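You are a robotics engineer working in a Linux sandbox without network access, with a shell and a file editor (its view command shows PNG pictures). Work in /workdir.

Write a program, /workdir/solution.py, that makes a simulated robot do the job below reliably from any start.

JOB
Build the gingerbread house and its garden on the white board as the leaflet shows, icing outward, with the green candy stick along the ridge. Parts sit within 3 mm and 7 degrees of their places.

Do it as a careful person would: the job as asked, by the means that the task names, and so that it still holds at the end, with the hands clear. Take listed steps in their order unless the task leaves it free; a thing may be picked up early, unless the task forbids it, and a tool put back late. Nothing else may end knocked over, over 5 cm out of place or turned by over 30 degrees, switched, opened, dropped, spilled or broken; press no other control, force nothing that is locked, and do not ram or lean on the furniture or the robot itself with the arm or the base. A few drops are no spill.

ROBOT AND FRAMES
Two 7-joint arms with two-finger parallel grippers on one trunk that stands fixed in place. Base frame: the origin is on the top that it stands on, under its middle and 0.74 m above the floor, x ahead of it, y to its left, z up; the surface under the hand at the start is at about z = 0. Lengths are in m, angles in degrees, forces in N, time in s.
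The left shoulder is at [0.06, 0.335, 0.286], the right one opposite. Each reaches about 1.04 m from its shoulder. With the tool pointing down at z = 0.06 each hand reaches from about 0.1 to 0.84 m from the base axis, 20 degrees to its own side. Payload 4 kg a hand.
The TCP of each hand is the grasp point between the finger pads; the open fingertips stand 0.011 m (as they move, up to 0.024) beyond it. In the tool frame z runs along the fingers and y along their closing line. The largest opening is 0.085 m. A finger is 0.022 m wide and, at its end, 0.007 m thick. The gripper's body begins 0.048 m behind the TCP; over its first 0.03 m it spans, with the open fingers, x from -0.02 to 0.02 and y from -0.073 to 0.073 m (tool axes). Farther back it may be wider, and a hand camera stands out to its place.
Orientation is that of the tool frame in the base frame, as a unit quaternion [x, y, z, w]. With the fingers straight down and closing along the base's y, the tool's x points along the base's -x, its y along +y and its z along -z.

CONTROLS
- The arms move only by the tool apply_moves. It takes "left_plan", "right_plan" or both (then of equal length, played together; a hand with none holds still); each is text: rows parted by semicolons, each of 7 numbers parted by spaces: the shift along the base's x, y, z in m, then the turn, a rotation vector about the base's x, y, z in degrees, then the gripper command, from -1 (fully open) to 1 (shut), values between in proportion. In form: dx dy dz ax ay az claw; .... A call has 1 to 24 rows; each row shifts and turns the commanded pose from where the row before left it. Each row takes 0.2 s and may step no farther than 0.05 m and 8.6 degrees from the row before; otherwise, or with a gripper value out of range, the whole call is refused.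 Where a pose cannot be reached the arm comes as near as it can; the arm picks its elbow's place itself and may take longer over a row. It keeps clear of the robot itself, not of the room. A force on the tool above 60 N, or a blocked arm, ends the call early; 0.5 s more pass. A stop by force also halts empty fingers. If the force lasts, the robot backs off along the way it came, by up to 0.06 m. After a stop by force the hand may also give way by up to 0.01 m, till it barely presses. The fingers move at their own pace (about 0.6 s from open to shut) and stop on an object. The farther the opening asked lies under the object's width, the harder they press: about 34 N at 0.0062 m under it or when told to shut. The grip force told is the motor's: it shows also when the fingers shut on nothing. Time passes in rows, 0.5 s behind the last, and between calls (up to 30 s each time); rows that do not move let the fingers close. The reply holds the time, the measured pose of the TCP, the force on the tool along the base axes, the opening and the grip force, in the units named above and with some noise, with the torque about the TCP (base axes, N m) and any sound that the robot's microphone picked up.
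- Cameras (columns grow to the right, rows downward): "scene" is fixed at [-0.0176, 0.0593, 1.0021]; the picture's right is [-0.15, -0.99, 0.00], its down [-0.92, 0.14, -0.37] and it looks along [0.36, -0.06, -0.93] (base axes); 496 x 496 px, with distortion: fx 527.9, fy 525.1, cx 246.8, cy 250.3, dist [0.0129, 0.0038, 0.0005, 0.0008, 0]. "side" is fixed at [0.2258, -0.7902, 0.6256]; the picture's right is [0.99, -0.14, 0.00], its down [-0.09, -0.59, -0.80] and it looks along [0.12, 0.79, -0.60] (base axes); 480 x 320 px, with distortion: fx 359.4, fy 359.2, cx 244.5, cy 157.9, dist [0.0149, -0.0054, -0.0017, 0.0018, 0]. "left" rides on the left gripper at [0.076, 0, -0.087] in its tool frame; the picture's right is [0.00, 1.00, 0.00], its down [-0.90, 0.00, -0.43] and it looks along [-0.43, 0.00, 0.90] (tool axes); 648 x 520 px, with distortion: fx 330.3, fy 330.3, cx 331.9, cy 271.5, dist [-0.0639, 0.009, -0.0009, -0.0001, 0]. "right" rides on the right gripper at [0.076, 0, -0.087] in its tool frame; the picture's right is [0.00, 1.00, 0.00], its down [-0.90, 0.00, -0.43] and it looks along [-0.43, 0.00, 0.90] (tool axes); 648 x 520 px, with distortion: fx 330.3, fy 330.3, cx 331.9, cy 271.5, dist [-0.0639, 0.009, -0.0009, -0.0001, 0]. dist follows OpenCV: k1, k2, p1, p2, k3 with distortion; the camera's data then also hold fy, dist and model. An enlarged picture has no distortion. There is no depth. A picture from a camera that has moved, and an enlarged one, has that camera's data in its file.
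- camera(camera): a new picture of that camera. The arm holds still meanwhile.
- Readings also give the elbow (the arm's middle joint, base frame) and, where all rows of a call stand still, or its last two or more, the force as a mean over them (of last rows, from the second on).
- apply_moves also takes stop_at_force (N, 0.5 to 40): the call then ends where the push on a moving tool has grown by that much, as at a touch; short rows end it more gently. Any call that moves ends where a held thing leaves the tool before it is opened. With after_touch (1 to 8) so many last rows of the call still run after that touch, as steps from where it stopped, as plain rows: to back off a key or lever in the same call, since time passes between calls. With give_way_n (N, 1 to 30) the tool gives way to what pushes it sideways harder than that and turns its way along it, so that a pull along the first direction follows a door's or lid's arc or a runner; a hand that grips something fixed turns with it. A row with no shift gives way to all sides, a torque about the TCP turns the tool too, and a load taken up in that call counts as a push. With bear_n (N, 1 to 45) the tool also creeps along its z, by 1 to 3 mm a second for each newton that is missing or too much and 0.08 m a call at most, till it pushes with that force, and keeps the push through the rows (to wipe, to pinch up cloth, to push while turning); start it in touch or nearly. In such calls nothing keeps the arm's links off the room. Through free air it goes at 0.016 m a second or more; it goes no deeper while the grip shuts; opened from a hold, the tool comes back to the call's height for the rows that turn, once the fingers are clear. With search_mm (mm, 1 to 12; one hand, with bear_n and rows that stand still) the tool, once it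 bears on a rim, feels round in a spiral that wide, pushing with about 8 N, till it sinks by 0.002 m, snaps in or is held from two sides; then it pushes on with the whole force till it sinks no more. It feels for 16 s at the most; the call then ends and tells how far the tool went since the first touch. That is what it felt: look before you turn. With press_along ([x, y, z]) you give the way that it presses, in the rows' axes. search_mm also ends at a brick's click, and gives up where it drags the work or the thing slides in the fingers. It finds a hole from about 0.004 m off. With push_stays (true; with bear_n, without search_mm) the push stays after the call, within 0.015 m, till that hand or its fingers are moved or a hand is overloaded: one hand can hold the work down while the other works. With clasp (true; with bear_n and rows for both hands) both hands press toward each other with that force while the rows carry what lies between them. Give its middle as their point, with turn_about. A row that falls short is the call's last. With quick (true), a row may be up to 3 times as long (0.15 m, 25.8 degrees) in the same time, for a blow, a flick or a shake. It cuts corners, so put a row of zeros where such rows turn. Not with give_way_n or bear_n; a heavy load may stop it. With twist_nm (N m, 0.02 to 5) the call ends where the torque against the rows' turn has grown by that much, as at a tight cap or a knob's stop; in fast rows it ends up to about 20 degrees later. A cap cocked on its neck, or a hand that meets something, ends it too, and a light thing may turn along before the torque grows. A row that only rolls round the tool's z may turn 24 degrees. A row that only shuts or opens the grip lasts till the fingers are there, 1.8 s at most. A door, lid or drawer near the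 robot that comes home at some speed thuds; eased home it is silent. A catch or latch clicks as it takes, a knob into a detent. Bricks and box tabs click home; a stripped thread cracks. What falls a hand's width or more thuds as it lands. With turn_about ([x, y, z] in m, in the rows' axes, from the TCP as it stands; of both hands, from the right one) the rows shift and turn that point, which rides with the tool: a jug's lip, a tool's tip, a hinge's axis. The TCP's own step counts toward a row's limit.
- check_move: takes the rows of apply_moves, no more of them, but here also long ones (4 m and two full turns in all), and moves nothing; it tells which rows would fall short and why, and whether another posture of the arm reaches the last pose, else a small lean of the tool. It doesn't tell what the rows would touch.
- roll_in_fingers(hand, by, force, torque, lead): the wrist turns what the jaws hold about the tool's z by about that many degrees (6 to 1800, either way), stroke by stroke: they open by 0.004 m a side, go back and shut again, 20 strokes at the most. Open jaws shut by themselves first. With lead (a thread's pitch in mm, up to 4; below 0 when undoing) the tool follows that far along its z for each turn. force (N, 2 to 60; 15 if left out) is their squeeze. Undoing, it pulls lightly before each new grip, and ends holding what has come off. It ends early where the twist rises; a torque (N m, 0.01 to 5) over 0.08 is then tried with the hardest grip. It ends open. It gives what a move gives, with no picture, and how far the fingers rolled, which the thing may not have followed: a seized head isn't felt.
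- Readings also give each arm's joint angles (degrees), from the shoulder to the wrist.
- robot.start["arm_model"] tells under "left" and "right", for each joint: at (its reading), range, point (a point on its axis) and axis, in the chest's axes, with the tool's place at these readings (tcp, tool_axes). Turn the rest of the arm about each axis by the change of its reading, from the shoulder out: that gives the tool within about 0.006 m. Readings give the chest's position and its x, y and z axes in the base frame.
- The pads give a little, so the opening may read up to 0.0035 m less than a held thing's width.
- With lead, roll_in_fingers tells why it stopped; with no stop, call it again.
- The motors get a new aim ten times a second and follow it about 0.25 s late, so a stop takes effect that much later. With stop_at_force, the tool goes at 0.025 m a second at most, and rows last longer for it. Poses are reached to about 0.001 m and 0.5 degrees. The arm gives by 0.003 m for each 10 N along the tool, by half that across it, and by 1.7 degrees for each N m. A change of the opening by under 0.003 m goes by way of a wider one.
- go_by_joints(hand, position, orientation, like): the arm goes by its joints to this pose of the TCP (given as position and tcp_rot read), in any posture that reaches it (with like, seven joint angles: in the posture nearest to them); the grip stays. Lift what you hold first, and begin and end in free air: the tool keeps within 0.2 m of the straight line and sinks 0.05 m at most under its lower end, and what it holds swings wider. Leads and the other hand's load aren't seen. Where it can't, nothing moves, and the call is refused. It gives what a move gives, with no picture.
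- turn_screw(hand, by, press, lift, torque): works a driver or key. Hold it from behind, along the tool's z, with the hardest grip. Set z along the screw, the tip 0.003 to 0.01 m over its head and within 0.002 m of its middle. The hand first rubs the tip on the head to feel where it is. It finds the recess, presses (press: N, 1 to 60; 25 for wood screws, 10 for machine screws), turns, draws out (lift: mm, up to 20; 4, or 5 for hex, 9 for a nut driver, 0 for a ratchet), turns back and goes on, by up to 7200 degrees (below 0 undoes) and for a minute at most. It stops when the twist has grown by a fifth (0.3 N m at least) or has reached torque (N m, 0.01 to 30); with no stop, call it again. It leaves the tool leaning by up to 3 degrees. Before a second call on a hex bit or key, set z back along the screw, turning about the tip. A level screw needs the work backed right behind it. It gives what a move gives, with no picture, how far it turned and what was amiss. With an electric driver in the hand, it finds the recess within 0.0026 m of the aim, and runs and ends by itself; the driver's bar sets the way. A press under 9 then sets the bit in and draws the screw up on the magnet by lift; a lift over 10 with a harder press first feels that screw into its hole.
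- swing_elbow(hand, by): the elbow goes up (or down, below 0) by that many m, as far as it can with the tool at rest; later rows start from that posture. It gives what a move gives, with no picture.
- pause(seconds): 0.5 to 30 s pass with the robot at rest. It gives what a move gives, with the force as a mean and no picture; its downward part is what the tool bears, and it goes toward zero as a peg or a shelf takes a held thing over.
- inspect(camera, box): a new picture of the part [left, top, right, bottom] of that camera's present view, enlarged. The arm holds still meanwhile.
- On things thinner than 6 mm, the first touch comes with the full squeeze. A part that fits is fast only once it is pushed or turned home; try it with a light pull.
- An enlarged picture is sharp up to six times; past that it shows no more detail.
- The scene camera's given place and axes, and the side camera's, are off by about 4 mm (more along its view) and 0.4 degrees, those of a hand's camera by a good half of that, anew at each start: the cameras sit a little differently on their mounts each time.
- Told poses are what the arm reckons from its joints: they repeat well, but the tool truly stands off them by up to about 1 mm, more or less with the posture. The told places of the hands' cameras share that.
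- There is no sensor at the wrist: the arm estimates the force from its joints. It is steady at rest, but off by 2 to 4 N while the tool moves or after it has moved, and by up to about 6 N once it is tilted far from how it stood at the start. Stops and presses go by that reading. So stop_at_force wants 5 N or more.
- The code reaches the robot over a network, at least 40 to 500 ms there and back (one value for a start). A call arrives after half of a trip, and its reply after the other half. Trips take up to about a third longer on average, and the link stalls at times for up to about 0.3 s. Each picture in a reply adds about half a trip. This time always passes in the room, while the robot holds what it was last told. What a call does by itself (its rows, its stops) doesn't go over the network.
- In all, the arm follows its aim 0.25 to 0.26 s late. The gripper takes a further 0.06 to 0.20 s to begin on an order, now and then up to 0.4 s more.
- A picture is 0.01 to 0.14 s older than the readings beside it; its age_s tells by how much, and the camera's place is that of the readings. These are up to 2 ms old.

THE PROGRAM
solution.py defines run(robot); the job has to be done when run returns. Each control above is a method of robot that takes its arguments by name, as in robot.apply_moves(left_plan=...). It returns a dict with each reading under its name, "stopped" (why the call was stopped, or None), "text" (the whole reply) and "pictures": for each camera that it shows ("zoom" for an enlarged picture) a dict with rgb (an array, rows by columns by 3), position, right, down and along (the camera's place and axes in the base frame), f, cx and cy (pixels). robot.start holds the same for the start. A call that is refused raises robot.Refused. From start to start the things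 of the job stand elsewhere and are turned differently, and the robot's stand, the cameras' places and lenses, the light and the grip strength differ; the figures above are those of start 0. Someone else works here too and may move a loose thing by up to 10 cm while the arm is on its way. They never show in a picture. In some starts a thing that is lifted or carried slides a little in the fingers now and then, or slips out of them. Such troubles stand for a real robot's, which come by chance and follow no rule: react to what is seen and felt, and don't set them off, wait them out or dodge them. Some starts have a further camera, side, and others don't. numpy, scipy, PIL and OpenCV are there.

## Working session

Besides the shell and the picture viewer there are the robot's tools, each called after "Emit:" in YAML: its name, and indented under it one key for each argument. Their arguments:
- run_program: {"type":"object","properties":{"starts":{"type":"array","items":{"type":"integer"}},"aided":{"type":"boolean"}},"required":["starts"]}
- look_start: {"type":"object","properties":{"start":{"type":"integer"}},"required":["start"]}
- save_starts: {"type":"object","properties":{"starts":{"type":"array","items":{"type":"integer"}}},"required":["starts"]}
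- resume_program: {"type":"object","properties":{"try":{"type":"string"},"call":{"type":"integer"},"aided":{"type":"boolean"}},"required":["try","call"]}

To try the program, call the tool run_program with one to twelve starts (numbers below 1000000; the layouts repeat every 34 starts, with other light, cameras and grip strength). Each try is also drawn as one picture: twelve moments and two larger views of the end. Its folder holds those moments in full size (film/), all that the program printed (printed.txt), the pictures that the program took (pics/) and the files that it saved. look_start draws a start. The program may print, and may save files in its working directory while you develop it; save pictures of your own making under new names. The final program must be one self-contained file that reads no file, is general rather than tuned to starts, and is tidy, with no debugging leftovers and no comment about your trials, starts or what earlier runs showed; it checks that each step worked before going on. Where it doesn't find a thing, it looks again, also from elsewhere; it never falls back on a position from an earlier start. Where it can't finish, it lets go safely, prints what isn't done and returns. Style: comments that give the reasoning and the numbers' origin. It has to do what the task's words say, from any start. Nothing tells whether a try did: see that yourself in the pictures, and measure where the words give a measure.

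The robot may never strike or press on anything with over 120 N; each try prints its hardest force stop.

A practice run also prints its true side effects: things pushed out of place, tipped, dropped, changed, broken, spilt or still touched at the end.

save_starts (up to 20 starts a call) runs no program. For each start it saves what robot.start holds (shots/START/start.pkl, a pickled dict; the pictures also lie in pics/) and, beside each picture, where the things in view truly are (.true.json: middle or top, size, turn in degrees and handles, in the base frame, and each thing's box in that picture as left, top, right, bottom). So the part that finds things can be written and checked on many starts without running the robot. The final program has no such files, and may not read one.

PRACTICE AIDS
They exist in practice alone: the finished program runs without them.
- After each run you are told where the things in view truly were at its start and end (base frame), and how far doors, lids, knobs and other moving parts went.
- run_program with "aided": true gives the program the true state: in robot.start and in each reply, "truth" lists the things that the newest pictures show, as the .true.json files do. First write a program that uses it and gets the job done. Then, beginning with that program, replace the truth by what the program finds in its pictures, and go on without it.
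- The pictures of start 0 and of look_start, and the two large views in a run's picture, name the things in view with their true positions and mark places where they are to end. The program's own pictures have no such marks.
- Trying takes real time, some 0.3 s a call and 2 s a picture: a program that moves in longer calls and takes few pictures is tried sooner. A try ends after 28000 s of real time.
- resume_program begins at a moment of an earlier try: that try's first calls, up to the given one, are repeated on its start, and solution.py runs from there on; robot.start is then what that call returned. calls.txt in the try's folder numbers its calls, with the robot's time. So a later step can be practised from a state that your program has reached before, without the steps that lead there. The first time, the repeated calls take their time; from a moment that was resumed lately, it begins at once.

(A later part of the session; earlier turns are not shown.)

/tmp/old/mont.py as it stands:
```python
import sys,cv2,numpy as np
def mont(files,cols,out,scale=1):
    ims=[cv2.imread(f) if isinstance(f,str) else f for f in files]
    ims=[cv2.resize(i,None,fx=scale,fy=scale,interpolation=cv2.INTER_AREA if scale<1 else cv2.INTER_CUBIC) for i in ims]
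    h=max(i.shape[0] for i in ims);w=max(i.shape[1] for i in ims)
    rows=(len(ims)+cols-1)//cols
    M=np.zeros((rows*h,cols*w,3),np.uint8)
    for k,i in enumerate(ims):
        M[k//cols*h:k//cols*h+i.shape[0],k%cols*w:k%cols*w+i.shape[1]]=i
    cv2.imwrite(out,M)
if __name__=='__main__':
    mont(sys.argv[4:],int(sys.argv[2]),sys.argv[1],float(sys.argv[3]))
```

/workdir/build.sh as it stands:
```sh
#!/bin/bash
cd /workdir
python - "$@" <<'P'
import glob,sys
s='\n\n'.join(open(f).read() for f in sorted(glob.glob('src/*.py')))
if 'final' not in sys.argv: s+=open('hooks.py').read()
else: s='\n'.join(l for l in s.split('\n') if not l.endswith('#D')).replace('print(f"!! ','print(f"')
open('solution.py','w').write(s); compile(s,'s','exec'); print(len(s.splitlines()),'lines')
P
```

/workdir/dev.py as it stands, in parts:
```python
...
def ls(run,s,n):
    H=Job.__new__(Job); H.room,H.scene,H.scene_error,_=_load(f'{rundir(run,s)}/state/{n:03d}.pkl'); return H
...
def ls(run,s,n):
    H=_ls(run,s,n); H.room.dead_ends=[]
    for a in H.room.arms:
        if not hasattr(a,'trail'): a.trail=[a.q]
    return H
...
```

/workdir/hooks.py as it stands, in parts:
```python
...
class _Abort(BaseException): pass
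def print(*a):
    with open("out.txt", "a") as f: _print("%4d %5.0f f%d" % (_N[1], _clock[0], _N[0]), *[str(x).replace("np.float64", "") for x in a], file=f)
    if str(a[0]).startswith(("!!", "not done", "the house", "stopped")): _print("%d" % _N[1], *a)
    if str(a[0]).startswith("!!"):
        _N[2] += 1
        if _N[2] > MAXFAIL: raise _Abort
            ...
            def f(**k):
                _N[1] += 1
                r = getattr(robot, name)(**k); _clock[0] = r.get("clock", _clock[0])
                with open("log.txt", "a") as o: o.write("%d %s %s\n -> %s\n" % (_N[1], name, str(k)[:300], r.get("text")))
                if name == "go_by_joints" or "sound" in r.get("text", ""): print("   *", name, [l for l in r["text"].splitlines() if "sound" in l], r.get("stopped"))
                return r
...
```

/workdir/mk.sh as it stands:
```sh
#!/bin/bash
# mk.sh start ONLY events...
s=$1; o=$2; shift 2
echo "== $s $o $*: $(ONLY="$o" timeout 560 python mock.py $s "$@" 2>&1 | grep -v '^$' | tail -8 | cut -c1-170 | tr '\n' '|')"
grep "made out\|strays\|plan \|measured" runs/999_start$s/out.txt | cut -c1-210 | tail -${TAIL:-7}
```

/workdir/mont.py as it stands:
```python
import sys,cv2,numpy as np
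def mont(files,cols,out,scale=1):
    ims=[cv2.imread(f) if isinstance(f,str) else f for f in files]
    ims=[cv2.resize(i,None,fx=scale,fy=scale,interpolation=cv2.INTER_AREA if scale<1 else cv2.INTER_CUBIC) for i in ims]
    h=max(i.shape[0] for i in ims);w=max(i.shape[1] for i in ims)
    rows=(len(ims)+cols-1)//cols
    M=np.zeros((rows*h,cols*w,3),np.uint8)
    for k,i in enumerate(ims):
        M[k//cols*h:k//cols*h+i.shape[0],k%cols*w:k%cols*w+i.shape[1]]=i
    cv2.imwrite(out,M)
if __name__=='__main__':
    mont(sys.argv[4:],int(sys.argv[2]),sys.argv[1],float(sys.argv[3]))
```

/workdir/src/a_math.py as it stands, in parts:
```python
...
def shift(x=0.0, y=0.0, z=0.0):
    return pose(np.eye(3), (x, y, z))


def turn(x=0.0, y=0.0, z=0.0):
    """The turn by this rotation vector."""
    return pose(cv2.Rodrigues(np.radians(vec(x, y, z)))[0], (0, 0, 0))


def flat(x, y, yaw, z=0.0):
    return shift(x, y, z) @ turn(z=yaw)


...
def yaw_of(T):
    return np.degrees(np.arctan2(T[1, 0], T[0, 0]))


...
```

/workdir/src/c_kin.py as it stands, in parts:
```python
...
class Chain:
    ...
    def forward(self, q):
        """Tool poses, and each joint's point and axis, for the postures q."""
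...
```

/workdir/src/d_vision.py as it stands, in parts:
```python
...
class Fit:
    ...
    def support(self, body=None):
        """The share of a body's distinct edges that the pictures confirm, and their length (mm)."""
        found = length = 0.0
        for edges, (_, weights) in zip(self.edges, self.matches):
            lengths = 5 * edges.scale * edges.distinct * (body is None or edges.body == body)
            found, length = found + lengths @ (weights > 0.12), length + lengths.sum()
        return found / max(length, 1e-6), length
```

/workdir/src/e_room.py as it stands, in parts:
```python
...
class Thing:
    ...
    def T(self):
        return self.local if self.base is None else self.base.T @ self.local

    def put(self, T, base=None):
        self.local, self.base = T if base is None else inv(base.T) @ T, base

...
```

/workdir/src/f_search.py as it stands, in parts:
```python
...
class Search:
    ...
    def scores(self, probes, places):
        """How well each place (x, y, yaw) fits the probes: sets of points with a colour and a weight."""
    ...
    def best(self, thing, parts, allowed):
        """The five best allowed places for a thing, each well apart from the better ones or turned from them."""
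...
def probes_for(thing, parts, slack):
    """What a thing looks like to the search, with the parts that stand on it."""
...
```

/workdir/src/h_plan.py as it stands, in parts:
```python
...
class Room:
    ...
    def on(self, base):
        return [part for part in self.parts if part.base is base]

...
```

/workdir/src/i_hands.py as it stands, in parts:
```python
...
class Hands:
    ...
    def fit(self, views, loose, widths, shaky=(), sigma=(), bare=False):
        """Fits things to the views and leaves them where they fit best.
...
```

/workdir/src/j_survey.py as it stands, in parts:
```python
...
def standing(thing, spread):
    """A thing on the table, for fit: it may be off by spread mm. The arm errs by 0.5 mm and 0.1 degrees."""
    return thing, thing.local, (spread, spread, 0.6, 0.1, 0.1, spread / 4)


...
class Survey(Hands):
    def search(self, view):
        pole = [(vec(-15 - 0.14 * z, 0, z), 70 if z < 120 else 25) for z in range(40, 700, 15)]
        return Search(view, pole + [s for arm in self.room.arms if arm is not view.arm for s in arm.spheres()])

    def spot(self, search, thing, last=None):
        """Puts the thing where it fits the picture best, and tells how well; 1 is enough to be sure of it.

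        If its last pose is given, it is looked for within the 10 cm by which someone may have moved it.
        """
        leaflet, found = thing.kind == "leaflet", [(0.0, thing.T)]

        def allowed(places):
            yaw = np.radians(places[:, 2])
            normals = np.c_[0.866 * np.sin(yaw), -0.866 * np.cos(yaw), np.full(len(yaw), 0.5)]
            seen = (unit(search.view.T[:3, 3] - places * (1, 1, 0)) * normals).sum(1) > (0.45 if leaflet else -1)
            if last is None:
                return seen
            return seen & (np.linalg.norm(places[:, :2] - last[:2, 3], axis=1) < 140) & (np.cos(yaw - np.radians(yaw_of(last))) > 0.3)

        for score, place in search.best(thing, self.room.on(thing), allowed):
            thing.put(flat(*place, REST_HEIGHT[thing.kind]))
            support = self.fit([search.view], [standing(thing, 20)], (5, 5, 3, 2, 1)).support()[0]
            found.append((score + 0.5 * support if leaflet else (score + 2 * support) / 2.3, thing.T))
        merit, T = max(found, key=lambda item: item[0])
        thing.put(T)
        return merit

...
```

```bash
cd /workdir; cat src/f_search.py; grep -n "over \|!!\|plan " runs/999_start7/out.txt | cut -c1-200 | head -30; cat t106.py
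```

```text
# ---------------------------------------------------------------- finding things without knowing where they are

class Search:
    """Sorts a picture's pixels by colour, and tries poses of a thing against that."""

    def __init__(self, view, hiding):
        """hiding: spheres (centre, radius) that stand for the robot; nothing is known of what they cover."""
        self.view = view
        logs = np.log(cv2.GaussianBlur(view.rgb, (0, 0), 0.7) + 8)
        # Warm or cool light shifts red against blue, but leaves the table greener than their mean.
        cloth = (logs @ (-0.5, 1, -0.5) > 0.08) & (logs[..., 0] - logs[..., 1] < 0.1)
        # Colours count relative to the table, which takes exposure and colour cast out.
        logs -= np.median(logs[cloth], 0) if cloth.sum() > 500 else np.log(vec(*COLOURS["table"][0]) + 8)
        red, yellow, light = logs[..., 0] - logs[..., 1], logs[..., 1] - logs[..., 2], logs.mean(2)
        classes = {"table": (red < 0.08) & (np.abs(yellow) < 0.12) & (view.rgb.max(2) <= 250),
                   "white": ((red > 0.07) | (view.rgb.max(2) > 250)) & (red < 0.3) & (yellow < 0.03) & (light > 0.2),
                   "brown": (red > 0.27) & (yellow > 0.06) & (yellow < 0.6),
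                   "ginger": (red > 0.46) & (yellow > 0.06) & (yellow < 0.6),
                   "yellow": (red < 0.5) & (red > 0.12) & (yellow > 0.6)}
        # Icing and slots leave gaps of up to 20 mm in a thing's colour, and the leaflet's drawings of up to 70.
        for name, size in (("white", 70), ("brown", 20), ("ginger", 20)):
            gap = cv2.getStructuringElement(cv2.MORPH_ELLIPSE, (int(size / 2 * view.f / view.T[2, 3]) * 2 + 1,) * 2)
            closed = cv2.morphologyEx(classes[name].astype(np.uint8), cv2.MORPH_CLOSE, gap) > 0
            classes[name] = closed & ~classes["table"]
        classes["white or brown"] = classes["white"] | classes["brown"]
        known = np.ones(light.shape, np.uint8)
        known[[0, -1]] = known[:, [0, -1]] = 0
        for centre, radius in hiding:
            seen = apply(inv(view.T), centre)
            if seen[2] > radius:
                cv2.circle(known, view.pixels(seen).astype(int), int(view.f * radius / seen[2]), 0, -1)
        self.maps = {name: (2 * mask.astype(np.float32) - 1) * known for name, mask in classes.items()}
        self.hues, self.known = np.dstack([red, yellow]), known

    def cover(self, things):
        """These things are found, so no other can be where they show."""
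        shown = render(self.view, [(t.shape, inv(self.view.T) @ t.T) for t in things])[1] >= 0
        for values in self.maps.values():
            values[shown] = -1

    def at(self, name, points):
        """1 where the points have this colour, -1 where they have another, 0 where they aren't seen."""
        pixels = np.clip(np.round(self.view.project(points)), 0, self.view.size - 1).astype(int)
        return self.maps[name][pixels[..., 1], pixels[..., 0]]

    def scores(self, probes, places):
        """How well each place (x, y, yaw) fits the probes: sets of points with a colour and a weight."""
        c, s = np.cos(np.radians(places[:, 2:])), np.sin(np.radians(places[:, 2:]))
        total = 0
        for (x, y, z), name, weight in ((points.T, name, weight) for points, name, weight in probes):
            points = np.stack([places[:, :1] + c * x - s * y, places[:, 1:2] + s * x + c * y, z + 0 * c], -1)
            # Points outside the thing can only count against it; else a half hidden thing slides into view.
            total = total + weight * self.at(name, points).clip(-(weight > 0), 1).mean(1)
        return total

    def best(self, thing, parts, allowed):
        """The five best allowed places for a thing, each well apart from the better ones or turned from them."""
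        pitch = 30 if thing.kind == "leaflet" else 20
        probes, rough = probes_for(thing, parts, 0), probes_for(thing, parts, pitch / 2)
        points, name, _ = probes[0]
        spots = grid(np.arange(-200, 1100, pitch), np.arange(-900, 900, pitch), [0])
        spots = spots[self.at(name, spots + (0, 0, points[:, 2].mean())) >= 0]
        places = (spots[:, None] + grid([0], [0], np.arange(0, 360, 10))).reshape(-1, 3)
        places = places[allowed(places)]
        if not len(places):
            return []
        scores = np.concatenate([self.scores(rough, p) for p in np.array_split(places, len(places) // 3000 + 1)])
        found = []
        while len(found) < 25 and len(places):
            place = places[scores.argmax()]
            far = ((np.linalg.norm(places[:, :2] - place[:2], axis=1) > 3 * pitch)
                   | (np.cos(np.radians(places[:, 2] - place[2])) < 0.7))
            places, scores = places[far], scores[far]
            for size in (0.4, 0.15):
                tries = place + size * grid(*[range(-2, 3)] * 3) * (pitch, pitch, 10)
                values = self.scores(probes, tries)
                place = tries[values >= values.max() - 0.01].mean(0)
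            found.append((values.max(), place))
        return sorted(found, key=lambda item: -item[0])[:5]

    def blobs(self, name):
        """Middles and areas (pixels) of the patches of a colour, the largest first."""
        _, _, stats, middles = cv2.connectedComponentsWithStats((self.maps[name] > 0).astype(np.uint8))
        return sorted(zip(middles[1:], stats[1:, cv2.CC_STAT_AREA]), key=lambda blob: -blob[1])


def grid(*values):
    return np.array(list(itertools.product(*values)), float)


def rectangle_probes(half, slack, T, table_z):
    """Points all over a rectangle, and points just outside it at table_z; all keep slack more off its edges."""
    inner, ring = (grid(np.linspace(-1, 1, count), np.linspace(-1, 1, count), [0]) for count in (7, 9))
    inner = inner * (*half - 5 - slack, 0)
    ring = ring[np.abs(ring).max(1) == 1] * (*half + 12 + slack, 0) + (0, 0, table_z)
    return apply(T, inner), apply(T, ring)


def probes_for(thing, parts, slack):
    """What a thing looks like to the search, with the parts that stand on it."""
    if thing.kind == "leaflet":
        inner, ring = rectangle_probes(vec(210, 148.5), slack, turn(x=60) @ shift(y=148.5), 0)
        return [(inner, "white", 1.0), (ring, "white", -0.7)]
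    top = shift(z=REST_HEIGHT[thing.kind])
    inner, ring = rectangle_probes(thing.shape.corners.max(0)[:2], slack, top, -10)
    colour = "brown" if thing.kind != "board" else "white or brown" if parts else "white"
    probes = [(inner, colour, 1.0), (ring, colour, -0.7)]
    plates = [apply(top @ p.local, p.shape.middle + 0.8 * (p.shape.corners[::7] - p.shape.middle))
              for p in parts if p.kind in ("wall", "door gable", "window gable", "roof", "door", "fence")]
    return probes + [(np.concatenate(plates), "ginger", 0.6)] if plates else probes


class Strays:
    """What a picture shows in place of the bare table, board or racks: the patches of another hue."""

    def __init__(self, search, bodies):
        self.view = view = search.view
        nearness, _, material = render(view, [(shape, inv(view.T) @ T) for shape, T in bodies])
        pixels = np.indices(material.shape)[::-1].transpose(1, 2, 0)
        # The sides of board and racks are shaded and tinted by the table; only their tops count.
        top = (nearness == 0) | (view.T[2, 3] + view.rays(pixels)[..., 2] / nearness.clip(1e-6) > 19)
        known = search.known * view.on_table(pixels) * top
        disc = cv2.getStructuringElement(cv2.MORPH_ELLIPSE, (max(round(2 * view.f / view.T[2, 3]), 1) * 2 + 1,) * 2)
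        seen, strange = np.zeros_like(known), np.zeros_like(known)
        for name in ("table", "board", "wood"):
            # The drawing is true to 2 mm. Most of each is as drawn, so the picture itself tells its hue.
            bare = cv2.erode(known * (material == MATERIALS.index(name)), disc) > 0
            if bare.any():
                seen[bare] = 1
                strange[bare] = np.linalg.norm(search.hues[bare] - np.median(search.hues[bare], 0), axis=1) > 0.16
        strange = cv2.morphologyEx(strange, cv2.MORPH_CLOSE, disc)
        self.outside = cv2.distanceTransform(1 - strange, cv2.DIST_L2, 3)
        self.most = np.where(seen, 10, 2.5)  # where the picture tells nothing, a point counts as a near miss
        patches = cv2.morphologyEx(strange, cv2.MORPH_OPEN, disc)
        self.rims = pixels[cv2.dilate(patches, np.ones((3, 3))) * seen > strange]
        self.patches = cv2.morphologyEx(patches, cv2.MORPH_CLOSE, disc, iterations=3)

    def places(self, shape):
        """Where patches lie that may be the shape, or a piece of it."""
        _, _, stats, middles = cv2.connectedComponentsWithStats(self.patches)
        places = self.view.on_level(middles[1:], 15)
        areas = stats[1:, cv2.CC_STAT_AREA] * (apply(inv(self.view.T), places)[:, 2] / self.view.f) ** 2
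        return places[(areas > 80) & (areas < 4 * shape.radius ** 2)]

    def misfits(self, points, centre, radius):
        """For sets of points on a shape's edges: how far (mm) they lie off the patches near centre, and those off them."""
        view = self.view
        scale = apply(inv(view.T), centre)[2] / view.f
        pixels = view.project(points).astype(np.float32)
        x, y = np.clip(pixels.round(), 0, view.size - 1).astype(int).transpose(2, 0, 1)
        misfits = np.minimum(scale * self.outside[y, x], self.most[y, x]).mean(1)
        rims = self.rims[scale * np.linalg.norm(self.rims - view.project(centre), axis=1) < radius].astype(np.float32)
        if not len(rims):
            return misfits + 5
        squares = ((pixels[:, :, None] - rims[::len(rims) // 30 + 1]) ** 2).sum(3).min(1)
        return misfits + (scale * np.sqrt(squares) - radius / 25).clip(0, 8).mean(1)


def silhouettes(strays, shape, centre):
    """Poses of a shape near centre that match the patches of all these pictures, with their misfits, the best first.

    The poses begin at random; the better ones are varied less and less, each on its own so that they stay diverse.
    """
    random = np.random.default_rng(0)
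    ends = np.cumsum(np.linalg.norm(shape.edges[:, 1] - shape.edges[:, 0], axis=1))
    edges = shape.edges[np.searchsorted(ends, np.linspace(0, ends[-1], 90, endpoint=False))]
    points = edges[:, 0] + random.random((90, 1)) * (edges[:, 1] - edges[:, 0]) - shape.middle
    poses = shift(*centre)[None]
    for keep, tries, spread in ((200, 2000, 8), (120, 8, 0.8), (80, 10, 0.6), (50, 14, 0.4), (30, 20, 0.3),
                                (20, 25, 0.2), (12, 35, 0.12), (12, 35, 0.08), (12, 35, 0.05)):
        poses = np.repeat(poses, tries, 0)
        noise = random.normal(size=(len(poses), 6)) * (np.arange(len(poses)) % tries > 0)[:, None]
        poses[:, :3, :3] = Rotation.from_rotvec(0.4 * spread * noise[:, 3:]).as_matrix() @ poses[:, :3, :3]
        poses[:, :3, 3] += 12 * min(spread, 1) * noise[:, :3]
        placed = points @ poses[:, :3, :3].transpose(0, 2, 1) + poses[:, None, :3, 3]
        lowest = placed[..., 2].min(1)  # it lies on the table, or on something at most 22 mm high
        misfits = (np.mean([s.misfits(placed, centre, shape.radius + 15) for s in strays], 0)
                   + (np.abs(lowest - 11) - 12).clip(0) / 8)
        best = misfits.reshape(-1, tries).argmin(1) + np.arange(0, len(poses), tries) if spread < 1 else np.arange(tries)
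        best = best[misfits[best].argsort()[:keep]]
        poses, misfits = poses[best], misfits[best]
    return misfits, poses @ shift(*-shape.middle)
13:  32    67 f11 plan left cane 1.3 [('leave', 'right', 'left cane')] 30.4 [ 0.   -0.26 -0.97] [11.  0. 54.]
31:  52   100 f22 plan right cane 2.2 [('leave', 'left', 'right cane')] 30.4 [ 0.   -0.71 -0.71] [11. -3. 57.]
38:  69   137 f26 !! right cane: the board isn't where it was
39:  76   154 f26 over board 0.09 0.44 [127.  12.]
40:  76   154 f26 over large rack 0.89 0.89 [0. 0.]
41:  76   154 f26 over small rack 0.95 0.95 [1. 0.]
42:  76   154 f26 over leaflet 1.0 1.0 [1. 0.]
44:  80   163 f27 plan right cane 3.2 [('leave', 'left', 'a hole of the small rack'), ('take', 'right', 'a hole of the small rack'), ('leave', 'right', 'right cane')] 30.317948997711973 [ 0.   -0.71 -
58:  98   195 f35 plan right cane 1.6 [('leave', 'right', 'right cane')] 30.4 [ 0.   -0.37 -0.93] [11. -1. 54.]
65: 115   235 f39 !! right cane: the board isn't where it was
66: 121   244 f39 over board 0.43 0.43 [0. 0.]
67: 121   244 f39 over large rack 0.89 0.89 [0. 0.]
68: 121   244 f39 over small rack 0.93 0.93 [1. 0.]
69: 121   244 f39 over leaflet 1.0 1.0 [1. 0.]
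70: 121   244 f39 plan right cane 2.4 [('leave', 'right', 'right cane')] 30.31749008507928 [-0.   -0.37 -0.93] [11. -1. 54.]
72: 125   251 f40 !! right cane: the board isn't where it was
73: 131   260 f40 over board 0.44 0.44 [0. 0.]
74: 131   260 f40 over large rack 0.89 0.89 [0. 0.]
75: 131   260 f40 over small rack 0.95 0.95 [1. 0.]
76: 131   260 f40 over leaflet 1.0 1.0 [0. 0.]
77: 131   260 f40 plan right cane 2.2 [('leave', 'right', 'a hole of the small rack'), ('take', 'right', 'a hole of the small rack'), ('leave', 'right', 'right cane')] 30.31749008507928 [-0.   -0.37 -
90: 143   278 f48 plan right cane 0.8 [('leave', 'right', 'right cane')] 8 [-0.26  0.   -0.97] [ 8.  0. 61.]
97: 155   300 f52 !! right cane: the board isn't where it was
98: 161   308 f52 over board 0.44 0.43 [0. 0.]
99: 161   308 f52 over large rack 0.89 0.88 [1. 0.]
100: 161   308 f52 over small rack 0.94 0.94 [1. 0.]
101: 161   308 f52 over leaflet 1.0 1.0 [1. 0.]
102: 161   308 f52 plan right cane 2.3 [('leave', 'right', 'right cane')] 8.251277582134378 [-0.26  0.   -0.97] [ 8.  0. 61.]
104: 165   315 f53 !! right cane: the board isn't where it was
105: 171   324 f53 over board 0.44 0.43 [0. 0.]
from dev import *
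H=ls(999,7,115); room=H.room; v=H.scene; S=H.search(v); b=room.things['board']
old=ls(999,7,69).room.things['board'].T; true=shift(-50,20)@old@turn(z=12)
print(old[:2,3],true[:2,3],yaw_of(true),b.T[:2,3],yaw_of(b.T))
pr=probes_for(b,room.on(b),0)
print(S.scores(pr,np.array([[*true[:2,3],yaw_of(true)]])))
al=lambda p:(np.linalg.norm(p[:,:2]-old[:2,3],axis=1)<140)&(np.cos(np.radians(p[:,2]-yaw_of(old)))>.3)
for sc,pl in S.best(b,room.on(b),al)+[(0,np.array([*true[:2,3],yaw_of(true)]))]:
    b.put(flat(*pl,20)); f=H.fit([v],[standing(b,20)],(5,5,3,2,1)); print(round(sc,2),pl.round(),np.round(f.support(),2),b.T[:2,3].round())
m=(S.maps['white or brown']*100+128).astype(np.uint8)
cv2.imwrite('m.png',np.hstack([v.rgb[:,:,::-1].astype(np.uint8),np.dstack([m,m,m])]))
```

```bash
cd /workdir; cat src/i_hands.py; grep -n "move" mock.py | head -30
```

```text
# ---------------------------------------------------------------- moving and looking

FINE = (2.5, 1.2, 0.7, 0.5)  # the rounds of a fit that starts within some 3 mm
COARSE = (8, 3, 1.5, 0.8, 0.5)  # and of one that starts within 15 mm


class Hands:
    """The robot's controls, with the room's model kept up to date."""

    def __init__(self, robot):
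        self.robot, self.room = robot, Room(robot.start)
        self.scene, self.scene_error = None, np.eye(4)

    def call(self, control, **arguments):
        try:
            reply = getattr(self.robot, control)(**arguments)
        except self.robot.Refused as refusal:
            raise NoWay(f"{control} was refused: {refusal}")
        for arm in self.room.arms:
            if arm.name + "_position" in reply:
                arm.read(reply)
        return reply

    def watch(self, arm, alarmed):
        """Makes sure after a move that the arm still has its load. A light grip can read as none, so the camera decides."""
        part, before = arm.load, arm.load.local
        if arm.grip > 15 and part.kind not in LYING and 2 < arm.width < 2 * PLATE:
            part.squash(1, (arm.width - 0.25) / (2 * PLATE))
            arm.held_width = arm.width
        gone = arm.width < arm.held_width - 2.5
        if not gone and arm.grip < min(1.2, arm.held_grip / 2) + 0.8 * alarmed:
            gone = self.refit([self.look(arm)], gripped(part, 3, 3), 0) < 0.6
            part.local, arm.held_grip = before, 0.0
        if gone:
            part.lose()
            arm.load = None
            raise Failed("it slipped out of the fingers")

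    @staticmethod
    def plan(arm, poses):
        rows = [np.r_[step(a, b) * (0.001, 0.001, 0.001, 1, 1, 1), arm.claw] for a, b in zip(poses, poses[1:])]
        return {arm.name + "_plan": ";".join(" ".join(f"{value:.5f}" for value in row) for row in rows)}

    def play(self, arm, poses, **options):
        """Goes through the poses, a row each; tells why it stopped, if it did."""
        while len(poses) > 1:
            stopped = self.call("apply_moves", **self.plan(arm, poses[:25]), **options)["stopped"]
            alarmed = "left the tool" in (stopped or "")
            if arm.load:
                self.watch(arm, alarmed)
            if stopped and not alarmed:
                return stopped
            nearest = 1 + np.argmin([sum(apart(arm.T, T)) for T in poses[1:25]])
            poses = [arm.T] + poses[nearest:] if alarmed else poses[24:]
        return None

    def slide(self, arm, *targets, pace=20.0, **options):
        """Goes in straight lines, pace mm a row. Steps count from the measured pose, so errors don't add up."""
        poses = [arm.T]
        for target in targets:
            start, (distance, angle) = poses[-1], apart(poses[-1], target)
            count = int(max(distance / pace, angle / 5)) + 1
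            poses += [moved(start, step(start, target) * (k + 1) / count) for k in range(count)]
        return self.play(arm, poses, **options)

    def fingers(self, arm, opening):
        arm.claw = 1 - 2 * opening / 85
        self.play(arm, [arm.T, arm.T])

    def grip(self, arm, part, grasp):
        """Closes on the part, and tells whether it is there.

        The fingers press harder the further they are sent under its width: 1.6 mm give about 2 N, and 6 mm about
        15 N. Gingerbread gets the least that holds it. Now and then the fingers meet it with the full squeeze all the
        same, and dent it down to the opening that was asked; so they go no deeper, and no more often, than needed.
        Sent under 6 mm they always come that way, so a plate is asked for no less than 6.2 mm.
        """
        opening, axis = arm.width, np.abs(grasp.T[:3, 1]).argmax()
        width = grasp.width * part.scale[axis]
        gentle = part.kind not in LYING and width > 6.4
        asked = max(min(grasp.width - 1.6, width - 1), 6.2) if gentle else max(width - 6, 0)
        for attempt in range(6 if asked == 6.2 else 4):
            if attempt:
                asked = max(min(asked - 0.3, arm.width - 1), 6.2)
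                self.fingers(arm, opening)
            self.fingers(arm, asked)
            print(" grip", round(width, 1), round(asked, 1), round(arm.width, 1), arm.grip)  #D
            if asked == 6.2 and arm.grip > 15:
                self.fingers(arm, 0)  # the plate is flattened now, and would fall out of that opening
            elif arm.width > width + 1 or gentle and arm.grip > 7.5:
                self.call("pause", seconds=2)  # now and then the fingers are late, or overshoot and come back
                print(" paused", round(arm.width, 1), arm.grip)  #D
            if arm.grip > (2.2 if asked == 6.2 else 1.1) or not gentle:
                break
        if not (max(width - 5, 2) < arm.width < width + 2 and arm.grip > 1.1):
            return False
        if gentle and asked > 6.2:
            part.squash(axis, arm.width / grasp.width)
        return True

    def back_off(self, arm):
        """Draws the open fingers straight back, slowly while they are beside the part."""
        self.slide(arm, arm.T @ shift(z=-10), arm.T @ shift(z=-BACK), pace=12)

    def reaches(self, arm, poses):
        """Asks the robot whether it can follow these poses from where it is."""
        chosen = [poses[k] for k in np.unique(np.linspace(0, len(poses) - 1, 25).round().astype(int))]
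        try:
            return not self.call("check_move", **self.plan(arm, chosen)).get(f"{arm.name} hand would fall short")
        except NoWay:
            return False

    def by_joints(self, arm, goal):
        """In pieces of at most 50 degrees, so that the tool stays near the way that was found free."""
        for q in np.linspace(arm.q, goal, int(np.abs(goal - arm.q).max() / 50) + 2)[1:]:
            T = arm.chain.forward(q)[0][0]
            reply = self.call("go_by_joints", hand=arm.name, position=(T[:3, 3] / 1000).tolist(),
                              orientation=Rotation.from_matrix(T[:3, :3]).as_quat().tolist(), like=q.tolist())
            if arm.load:
                self.watch(arm, bool(reply["stopped"]))
            if reply["stopped"]:
                raise Failed(f"the {arm.name} arm was stopped: {reply['stopped']}")

    def travel(self, arm, goal, opening=None):
        """Takes the arm to a posture on a free way. The other one is parked first, unless it holds something."""
        other = self.room.other(arm)
        if goal is not arm.parked and not other.load:
            self.park(other)
        if opening and opening < arm.width - 2:
            self.fingers(arm, opening)
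        way = self.room.route(arm, arm.q, goal, arm.width, arm.load, self.room.furniture() + other.boxes(other.q))
        arm.trail += list(way[:-1])

        # Rows are much faster than go_by_joints. Each leg starts and ends slowly, so no corner is cut.
        postures = [arm.q]
        for a, b in zip(way, way[1:]):
            tools = arm.chain.forward(np.linspace(a, b, 21))[0]
            distance, angle = 20 * np.max([apart(*pair) for pair in zip(tools, tools[1:])], 0)
            count = int(1.3 * max(distance / 48, angle / 8.2)) + 2
            part = np.arange(1, count + 1) / count
            postures += list(a + (part - 0.28 * np.sin(2 * np.pi * part) / (2 * np.pi))[:, None] * (b - a))
        poses = list(arm.chain.forward(np.array(postures))[0])
        if self.reaches(arm, poses):
            stopped = self.play(arm, poses)
            if stopped:
                raise Failed(f"the {arm.name} arm was stopped: {stopped}")
        else:
            for q in way[1:]:
                self.by_joints(arm, q)
        if not near(arm.T, poses[-1], 8, 3):
            raise FellShort(f"the {arm.name} arm fell short")
        if opening and opening > arm.width + 1:
            self.fingers(arm, opening)

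    def park(self, arm):
        if not arm.is_parked():
            self.travel(arm, arm.parked)

    def look(self, source, box=None):
        """A picture from an arm's camera or from a named one; enlarged, if a box is given."""
        name = source if isinstance(source, str) else source.name
        reply = self.call("camera", camera=name) if box is None else self.call("inspect", camera=name, box=box)
        view = View(reply["pictures"][name if box is None else "zoom"], source)
        if view.arm:
            source.follow(view.T)
            view.T, view.tool, view.width = view.T @ source.mount_error, source.T, source.width
        elif name == "scene":
            view.T = self.scene_error @ view.T
            self.scene = self.scene if box else view
        return view

    def closer(self, view, centre, radius):
        """An enlarged picture of a ball of this radius, by the camera that took the plain view."""
        seen = apply(inv(view.T), centre)
        half = np.minimum(view.f * radius / seen[2] * view.size / view.size[1], view.size / 2)
        middle = np.clip(view.pixels(seen), half, view.size - half)
        return self.look(view.source, [int(value) for value in np.r_[middle - half, middle + half]])

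    def visit(self, arms, points, distance, tilts=(0, 15, 30), **wishes):
        """A picture of the points from the camera of one of these arms."""
        options = [(cost, arm, q) for arm in arms
                   for cost, q in self.room.viewpoints(arm, points, distance, tilts, **wishes)[:3]]
        for _, arm, q in sorted(options, key=lambda option: option[0]):
            try:
                self.travel(arm, q)
                return self.look(arm)
            except (NoWay, FellShort) as trouble:
                print(trouble)
        raise NoWay("no arm finds a place to look from")

    def fit(self, views, loose, widths, shaky=(), sigma=(), bare=False):
        """Fits things to the views and leaves them where they fit best.

        loose lists a thing, a frame on its base, and how far it may shift along and turn about that
        frame's axes (sigmas). The shaky views share an error of their pose, of about sigma; that is fitted
        too, by the finger pads in them. What stands on a thing counts with it, unless that is fitted bare.
        """
        things, known = [thing for thing, _, _ in loose], self.room.known()
        tracked = things + [t for t in known if t.base in things and t not in things and not bare]
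        rest = [t for t in known if t not in tracked]
        before = [thing.local for thing in things]
        grippers = [[(shape(v.width), v.tool) for shape in (finger_pads, finger_bodies)] if v.arm else [] for v in views]
        for view, bodies in zip(views, grippers):
            bodies += [(gripper_shape(arm.width), arm.T) for arm in self.room.arms if arm.load and arm is not view.arm]

        def scene(x, k):
            for i, (thing, frame, _) in enumerate(loose):
                thing.local = frame @ small(x[6 * i:6 * i + 6]) @ inv(frame) @ before[i]
            seen = inv(views[k].T @ small(x[-6:]) if views[k] in shaky else views[k].T)
            bodies = [(t.shape, t.T) for t in tracked] + grippers[k] + [(t.shape, t.T) for t in rest]
            return [(shape, seen @ T) for shape, T in bodies] + [(self.room.backdrop, seen)]

        sigmas = np.maximum(np.concatenate([s for _, _, s in loose] + [sigma]), 1e-3)
        fit = Fit(views, scene, len(tracked) + bool(shaky), sigmas, widths)
        scene(fit.x, 0)
        fit.of = {thing: fit.support(k) for k, thing in enumerate(tracked)}
        for view in shaky:
            view.T = view.T @ small(fit.x[-6:])
        return fit

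    def refit(self, views, loose, least, widths=FINE, **options):
        """Fits one thing and tells how well the pictures support it. Under least, it is left as it was."""
        thing, before = loose[0], loose[0].local
        share, length = self.fit(views, [loose], widths, **options).of[thing]
        support = share * min(length / 25, 1)  # a few stray millimetres of edge prove nothing
        print("  refit", thing.kind, round(share, 2), round(length), step(before, thing.local).round(1))  #D
        if support < least:
            thing.local = before
        return support
1:"""kinematic stand-in for the robot: python mock.py start [event ...]; events: slide:N drop:N move:N (N = number of the grip)"""
55:            if k=='move':
73:    def apply_moves(s,**k):
79:                a.T=D.moved(a.T,r[:6]*(1000,1000,1000,1,1,1)); q,ok=a.chain.refine(a.q[None],a.T[None],5); a.q=q[0]; a.c=r[6]; s.claw(a,r[6]); s.clock+=.2; qs.append(a.q)
86:    def check_move(s,**k): return {'text':''}
```

```bash
cd /workdir; export OMP_NUM_THREADS=1; sed -n 50,62p mock.py; ls runs/999_start7/state | head -80 | tr '\n' ' '; cat > t107.py <<'E'
from dev import *
import glob
for c in (76,75,74):
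    try: H=ls(999,7,c); break
    except Exception as e: print(c,e)
room=H.room; v=H.scene; S=H.search(v); b=room.things['board']
old=ls(999,7,69).room.things['board'].T; b.put(old); true=shift(-50,20)@old@turn(z=12)
print(c, old[:2,3],true[:2,3],yaw_of(true),b.T[:2,3],yaw_of(b.T), [p.kind for p in room.on(b)])
pr=probes_for(b,room.on(b),0)
print(S.scores(pr,np.array([[*true[:2,3],yaw_of(true)]])))
al=lambda p:(np.linalg.norm(p[:,:2]-old[:2,3],axis=1)<140)&(np.cos(np.radians(p[:,2]-yaw_of(old)))>.3)
for sc,pl in S.best(b,room.on(b),al)+[(0,np.array([*true[:2,3],yaw_of(true)]))]:
    b.put(flat(*pl,20)); f=H.fit([v],[standing(b,20)],(5,5,3,2,1)); print(round(sc,2),pl.round(),np.round(f.support(),2),b.T[:2,3].round())
m=(S.maps['white or brown']*100+128).astype(np.uint8)
cv2.imwrite('m.png',np.hstack([v.rgb[:,:,::-1].astype(np.uint8),np.dstack([m,m,m])]))
E
python t107.py
```

```text
                p.tw=1
            elif int(n)!=s.grips: continue
            if k=='slide': p.put(shift(z=-7)@p.T,a)
            if k=='twist':
                t=float((e.split(':')+['14'])[2]); p.local=p.local@shift(11)@turn(z=t)@shift(-11); a.width-=t*t/200
            if k=='move':
                b=s.w.things[(e.split(':')+['board'])[2].replace('_',' ')]; b.local=shift(-50,20)@b.local@turn(z=12)
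            if k=='drop':
                a.load=None; a.grip=0; a.width=85*(1-a.c)/2; c=apply(p.T,p.shape.middle); fixed=D.Solids(s.w.furniture(p)[1:]); own=D.Solids(p.boxes(np.eye(4)))
                mode=(e.split(':')+['table'])[2]; slabs=[t for t in s.w.things.values() if t.kind!='leaflet']; others=D.Solids([b for t in s.w.known() if t is not p and t not in slabs for b in t.boxes()]+D.POST)
                for j in range(9999):
                    T=flat(*(c[:2]+s.rng.normal(0,30+j/20,2)),s.rng.uniform(0,360))@(D.LYING[p.kind][s.rng.integers(len(D.LYING[p.kind]))] if p.kind in D.LYING else shift(z=3.3)@turn(x=s.rng.choice([90,-90]))@shift(*-p.shape.middle))
                    m=apply(T,p.shape.middle)
032.pkl 052.pkl 069.pkl 115.pkl 125.pkl 155.pkl 165.pkl 195.pkl 205.pkl 236.pkl 246.pkl 76 [Errno 2] No such file or directory: '/workdir/runs/999_start7/state/076.pkl'
75 [Errno 2] No such file or directory: '/workdir/runs/999_start7/state/075.pkl'
74 [Errno 2] No such file or directory: '/workdir/runs/999_start7/state/074.pkl'Traceback (most recent call last):
  File "/workdir/t107.py", line 6, in <module>
    room=H.room; v=H.scene; S=H.search(v); b=room.things['board']
         ^
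NameError: name 'H' is not defined
```

```bash
cd /workdir; export OMP_NUM_THREADS=1; cat hooks.py; ls runs/999_start7/ runs/999_start7/fits | head -80 | tr '\n' ' '; sed -n 36,46p runs/999_start7/out.txt | cut -c1-200
```

```text
# ---- development hooks
RESUME, LIMIT, MAXFAIL, AFTER = None, 1700, 14, None
import pickle as _pk, os as _os, time as _time, sys as _sys, types as _types
np.set_printoptions(precision=2, suppress=True, linewidth=200)
_os.makedirs("fits", exist_ok=True); _os.makedirs("state", exist_ok=True)
_fit, _call, _install, _print, _N, _clock = Hands.fit, Hands.call, Job.install, print, [0, 0, 0], [0.0]
class _Abort(BaseException): pass
def print(*a):
    with open("out.txt", "a") as f: _print("%4d %5.0f f%d" % (_N[1], _clock[0], _N[0]), *[str(x).replace("np.float64", "") for x in a], file=f)
    if str(a[0]).startswith(("!!", "not done", "the house", "stopped")): _print("%d" % _N[1], *a)
    if str(a[0]).startswith("!!"):
        _N[2] += 1
        if _N[2] > MAXFAIL: raise _Abort
_m = _types.ModuleType("sol"); _sys.modules["sol"] = _m
for _c in (Room, Arm, Thing, Shape, View, Chain, Seat, Stop, Grasp):
    _c.__module__ = "sol"; setattr(_m, _c.__name__, _c)
_named = {**{("shape", k): v for k, v in SHAPES.items()}, **{("seat", s.name): s for g in STEPS for s in g}}
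_ids = {id(v): k for k, v in _named.items()}
def _dump(obj, path):
    p = _pk.Pickler(open(path, "wb")); p.persistent_id = lambda o: _ids.get(id(o)); p.dump(obj)
def _load(path):
    p = _pk.Unpickler(open(path, "rb")); p.persistent_load = _named.get; return p.load()
View.__getstate__ = lambda v: {**v.__dict__, "rgb": v.rgb.astype(np.uint8)}
View.__setstate__ = lambda v, d: v.__dict__.update(d, rgb=d["rgb"].astype(np.float32))
def _overlay(fit, k, scale=1.5):
    e = fit.edges[k]; im = cv2.resize(e.view.rgb[:, :, ::-1].astype(np.uint8), None, fx=scale, fy=scale, interpolation=cv2.INTER_CUBIC)
    for p, ww, d in zip(e.pixels, fit.matches[k][1], e.distinct):
        c = ((0, 255, 0) if ww > 0.12 else (0, 0, 255)) if d else ((255, 255, 0) if ww > 0.12 else (255, 0, 255))
        cv2.circle(im, tuple(np.round(((p + .5) * scale - .5) * 16).astype(int)), int(8 * scale), c, -1, cv2.LINE_AA, 4)
    return cv2.copyMakeBorder(im, 0, max(780 - im.shape[0], 0), 0, 0, 0)[:780]
def _fit2(self, views, loose, widths, *a, **k):
    keep = views[0].arm is not None or views[0].f > 700
    if keep:
        _N[0] += 1
        _dump((self.room, views, loose, widths, a, k), "fits/%03d.pkl" % _N[0])
    fit = _fit(self, views, loose, widths, *a, **k)
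    if keep:
        cv2.imwrite("fits/%03d.jpg" % _N[0], np.hstack([_overlay(fit, j) for j in range(len(views))]))
    return fit
def _call2(self, control, **a):
    robot = self.robot
    class Spy:
        Refused = robot.Refused
        def __getattr__(_, name):
            def f(**k):
                _N[1] += 1
                r = getattr(robot, name)(**k); _clock[0] = r.get("clock", _clock[0])
                with open("log.txt", "a") as o: o.write("%d %s %s\n -> %s\n" % (_N[1], name, str(k)[:300], r.get("text")))
                if name == "go_by_joints" or "sound" in r.get("text", ""): print("   *", name, [l for l in r["text"].splitlines() if "sound" in l], r.get("stopped"))
                return r
            return f
    if _clock[0] > LIMIT: raise _Abort
    self.robot = Spy()
    try: return _call(self, control, **a)
    finally: self.robot = robot
def _save(self):
    _dump((self.room, self.scene, self.scene_error, _N[:2]), "state/%03d.pkl" % _N[1])
def _install2(self, *a):
    _save(self); return _install(self, *a)
_look_over = Survey.look_over
def _look_over2(self):
    _save(self); return _look_over(self)
Hands.fit, Hands.call, Job.install, Survey.look_over = _fit2, _call2, _install2, _look_over2
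_BOARDS = {0: (398, 39), 1: (216, -20), 2: (287, 49), 3: (350, 149), 4: (370, -134), 5: (363, -102), 6: (294, 78), 7: (438, -10), 8: (335, -43), 9: (357, 96), 10: (334, 137), 11: (306, -144), 12: (336, 4), 13: (388, -218), 14: (311, 4), 15: (289, 4), 16: (263, -116), 17: (338, -105), 18: (226, -107), 19: (371, -112), 20: (418, 33), 21: (348, -52), 22: (305, -74), 23: (296, 39), 24: (376, -239), 25: (211, -37), 26: (339, -44), 27: (330, 0), 28: (293, -102), 29: (336, -19), 30: (246, -1), 31: (219, 63), 32: (400, 140), 33: (290, -2)}
DROPS = {}
_play, _todo = Hands.play, []
def _play2(self, arm, poses, **o):
    if not _todo and "board" in self.room.things and not self.room.unknown:
        xy = self.room.things["board"].T[:2, 3]
        _todo.append(dict(DROPS.get(min(_BOARDS, key=lambda k: np.linalg.norm(xy - _BOARDS[k])), {})))
    part = arm.load
    if part and _todo and part.kind in _todo[0] and not o and len(poses) > 10 and _sys._getframe(2).f_code.co_name == "leave":
        k = int(_todo[0].pop(part.kind) * (len(poses) - 1))
        _play(self, arm, poses[:k + 1])
        claw, arm.load = arm.claw, None
        print("FORCED DROP", part.kind, part.T[:3, 3].round())
        self.fingers(arm, arm.width + 12)
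        arm.claw = claw
        _play(self, arm, [arm.T, arm.T])
        arm.load = part
        return _play(self, arm, [arm.T] + poses[k:k + 4])
    return _play(self, arm, poses, **o)
Hands.play = _play2
_install3 = Job.install
Job.install = lambda self, seat, parts: _install3(self, seat, parts) or bool(DROPS) and seat.kind in ("fence", "door", "tabbed tree", "pointed tree", "stick", "cane")
_run = run
def run(robot):
    t0 = _time.time()
    if RESUME:
        def init(self, robot):
            self.robot = robot; self.room, self.scene, self.scene_error, _N[:2] = _load(RESUME)
        Job.__init__, Job.survey = init, AFTER or (lambda self: None)
    try:
        _run(robot)
    except _Abort:
        _print("ABORT")
    except Exception:
        import traceback
        print(traceback.format_exc()); _print("CRASH", traceback.format_exc()[-300:])
    print("real", round(_time.time() - t0), "cpu", round(_time.process_time()))
runs/999_start7/: fits log.txt out.txt state  runs/999_start7/fits: 001.jpg 001.pkl 002.jpg 002.pkl 003.jpg 003.pkl 004.jpg 004.pkl 005.jpg 005.pkl 006.jpg 006.pkl 007.jpg 007.pkl 008.jpg 008.pkl 009.jpg 009.pkl 010.jpg 010.pkl 011.jpg 011.pkl 012.jpg 012.pkl 013.jpg 013.pkl 014.jpg 014.pkl 015.jpg 015.pkl 016.jpg 016.pkl 017.jpg 017.pkl 018.jpg 018.pkl 019.jpg 019.pkl 020.jpg 020.pkl 021.jpg 021.pkl 022.jpg 022.pkl 023.jpg 023.pkl 024.jpg 024.pkl 025.jpg 025.pkl 026.jpg 026.pkl 027.jpg 027.pkl 028.jpg 028.pkl 029.jpg 029.pkl 030.jpg 030.pkl 031.jpg 031.pkl 032.jpg 032.pkl 033.jpg 033.pkl 034.jpg 034.pkl 035.jpg 035.pkl 036.jpg 036.pkl 037.jpg   64   127 f25  grip 30.4 24.4 30.3 7.0
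  69   137 f26   refit board 0.08 1274 [ 2.1 10.1 -0.4  0.   0.   1.6]
  69   137 f26 !! right cane: the board isn't where it was
  76   154 f26 over board 0.09 0.44 [127.  12.]
  76   154 f26 over large rack 0.89 0.89 [0. 0.]
  76   154 f26 over small rack 0.95 0.95 [1. 0.]
  76   154 f26 over leaflet 1.0 1.0 [1. 0.]
  80   163 f27   refit board 0.45 1000 [-0.5  0.5 -0.5 -0.1 -0.  -0.2]
  80   163 f27 plan right cane 3.2 [('leave', 'left', 'a hole of the small rack'), ('take', 'right', 'a hole of the small rack'), ('leave', 'right', 'right cane')] 30.317948997711973 [ 0.   -0.71 -0.7
  88   185 f28   refit small rack 1.0 568 [ 0.2 -0.1 -0.2 -0.   0.  -0. ]
  88   185 f29   refit small rack 1.0 569 [-0. -0. -0.  0. -0. -0.]
```

```bash
cd /workdir; export OMP_NUM_THREADS=1; cat > t107.py <<'E'
from dev import *
H=ls(999,7,115); room=H.room; v=H.scene
G=ls(999,7,69); G.scene=v; H=G; room=H.room
for a in room.arms:
    a.q=a.parked; a.T=a.chain.forward(a.q)[0][0]
S=H.search(v); b=room.things['board']
old=b.T.copy(); true=shift(-50,20)@old@turn(z=12)
print(old[:2,3],true[:2,3],yaw_of(true), [p.kind for p in room.on(b)])
pr=probes_for(b,room.on(b),0)
print(S.scores(pr,np.array([[*true[:2,3],yaw_of(true)]])))
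al=lambda p:(np.linalg.norm(p[:,:2]-old[:2,3],axis=1)<140)&(np.cos(np.radians(p[:,2]-yaw_of(old)))>.3)
for sc,pl in S.best(b,room.on(b),al)+[(0,np.array([*true[:2,3],yaw_of(true)]))]:
    b.put(flat(*pl,20)); f=H.fit([v],[standing(b,20)],(5,5,3,2,1)); print(round(sc,2),pl.round(),np.round(f.support(),2),b.T[:2,3].round())
m=(S.maps['white or brown']*100+128).astype(np.uint8)
cv2.imwrite('m.png',np.hstack([v.rgb[:,:,::-1].astype(np.uint8),np.dstack([m,m,m])]))
E
python t107.py
```

```text
[438.07 -10.27] [388.07   9.73] 11.961366335682428 ['cane']
[0.78]
0.85 [394.   6.  12.] [   0.99 1541.15] [389.   9.]
0.61 [310. -15.  17.] [   0.43 1116.52] [310.  -8.]
0.44 [289.   3. 341.] [   0.19 1006.74] [299.   5.]
0.42 [281. -16.  80.] [  0.15 998.28] [279. -27.]
0.33 [390.  16.  73.] [   0.12 1707.3 ] [393.  27.]
0 [388.  10.  12.] [   0.99 1541.15] [389.   9.]
```

```bash
cd /workdir; export OMP_NUM_THREADS=1; ./build.sh; sed -n 1,12p mock.py | cut -c1-200; sed -i 's/^            found.append((score + 0.5 \* support if leaflet/            print("  spot", round(score, 2), place.round(), round(support, 2), thing.T[:2, 3].round())  #D\n&/' src/j_survey.py; ./build.sh; time ./mk.sh 7 "lollipop" move:2; grep -n "spot\|over " runs/999_start7/out.txt | sed -n 20,50p | cut -c1-150
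```

```text
2787 lines
"""kinematic stand-in for the robot: python mock.py start [event ...]; events: slide:N drop:N move:N (N = number of the grip)"""
import os,sys,types,shutil,time
import dev as D
from dev import np,cv2,Rotation,shift,turn,inv,apply,pose,vec,flat,unit
def surface(shape):
    pts=[np.linspace(a,b,int(np.linalg.norm(a-b))+2) for a,b in shape.edges]
    if len(shape.faces)<70 or shape is D.SHAPES['roof']:
        loops=shape.faces[0][0]; g=D.grid(np.arange(-70,70,2.),np.arange(-10,110,2.))
        ins=np.array([cv2.pointPolygonTest(loops[0][:,[0,2]].astype(np.float32),tuple(p),False)>0 for p in g])
        pts+=[np.insert(g[ins],1,y,1) for y in (-3.3,3.3)]
    return np.vstack(pts)
SURF={k:surface(s) for k,s in D.SHAPES.items() if k not in D.REST_HEIGHT}
2788 lines
== 7 lollipop move:2: 69 !! right cane: the board isn't where it was|141 the house and its garden are built|mock 7 clock 283 bad []|
  32    67 f11 plan left cane 1.3 [('leave', 'right', 'left cane')] 30.4 [ 0.   -0.26 -0.97] [11.  0. 54.]
  52   100 f22 plan right cane 2.2 [('leave', 'left', 'right cane')] 30.4 [ 0.   -0.71 -0.71] [11. -3. 57.]
  80   163 f27 plan right cane 0.7 [('leave', 'left', 'right cane')] 30.31794263042724 [-0.   -0.71 -0.71] [11. -3. 57.]
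  92   180 f35 plan lollipop 2.5 [('leave', 'right', 'lollipop')] 26 [-0.97  0.   -0.26] [-5.  0. 66.]
 109   216 f42  measured [-0.1  0.   0.6 -0.3 -0.1  0. ]
 109   216 f42 plan lollipop 0.5 [('leave', 'right', 'lollipop')] 24.365274979098718 [-0.97 -0.   -0.26] [-4. -0. 66.]
23:   8    24 f0   spot 0.27 [502. 303. 115.] 0.29 [506. 289.]
59:  76   154 f26   spot 0.85 [394.   6.  12.] 0.99 [389.   9.]
60:  76   154 f26   spot 0.61 [310. -15.  17.] 0.43 [310.  -8.]
61:  76   154 f26   spot 0.44 [289.   3. 341.] 0.19 [299.   5.]
62:  76   154 f26   spot 0.42 [281. -16.  80.] 0.14 [278. -26.]
63:  76   154 f26   spot 0.33 [390.  16.  73.] 0.12 [393.  27.]
64:  76   154 f26 over board 0.08 0.98 [53. 12.]
65:  76   154 f26   spot 1.51 [185.  -5.  -6.] 0.89 [187.  -9.]
66:  76   154 f26   spot 0.97 [178. -51.  -4.] 0.64 [182. -55.]
67:  76   154 f26   spot 0.84 [182.  40.   1.] 0.62 [190.  37.]
68:  76   154 f26   spot 0.67 [170. -13. 320.] 0.22 [173. -16.]
69:  76   154 f26   spot 0.65 [200.   2.  40.] 0.19 [197.  -3.]
70:  76   154 f26 over large rack 0.9 0.89 [0. 0.]
71:  76   154 f26   spot 1.6 [738. -79.  26.] 0.95 [737. -78.]
72:  76   154 f26   spot 0.88 [703.  -8.  26.] 0.38 [697.   4.]
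73:  76   154 f26   spot 0.86 [738. -77.  60.] 0.19 [734. -63.]
74:  76   154 f26   spot 0.83 [702. -54.  36.] 0.39 [704. -39.]
75:  76   154 f26   spot 0.81 [747. -42.  47.] 0.42 [746. -71.]
76:  76   154 f26 over small rack 0.95 0.95 [1. 0.]
77:  76   154 f26   spot 1.0 [528. 179.  -4.] 1.0 [529. 177.]
78:  76   154 f26   spot 0.47 [493. 198. 345.] 1.0 [529. 177.]
79:  76   154 f26   spot 0.34 [651. 172. 357.] 0.62 [621. 172.]
80:  76   154 f26   spot 0.29 [566. 243.  21.] 1.0 [529. 177.]
81:  76   154 f26   spot 0.25 [523. 224. 312.] 0.06 [528. 223.]
82:  76   154 f26 over leaflet 1.0 1.0 [1. 0.]
real	0m33.529s
user	0m32.431s
sys	0m1.126s
```

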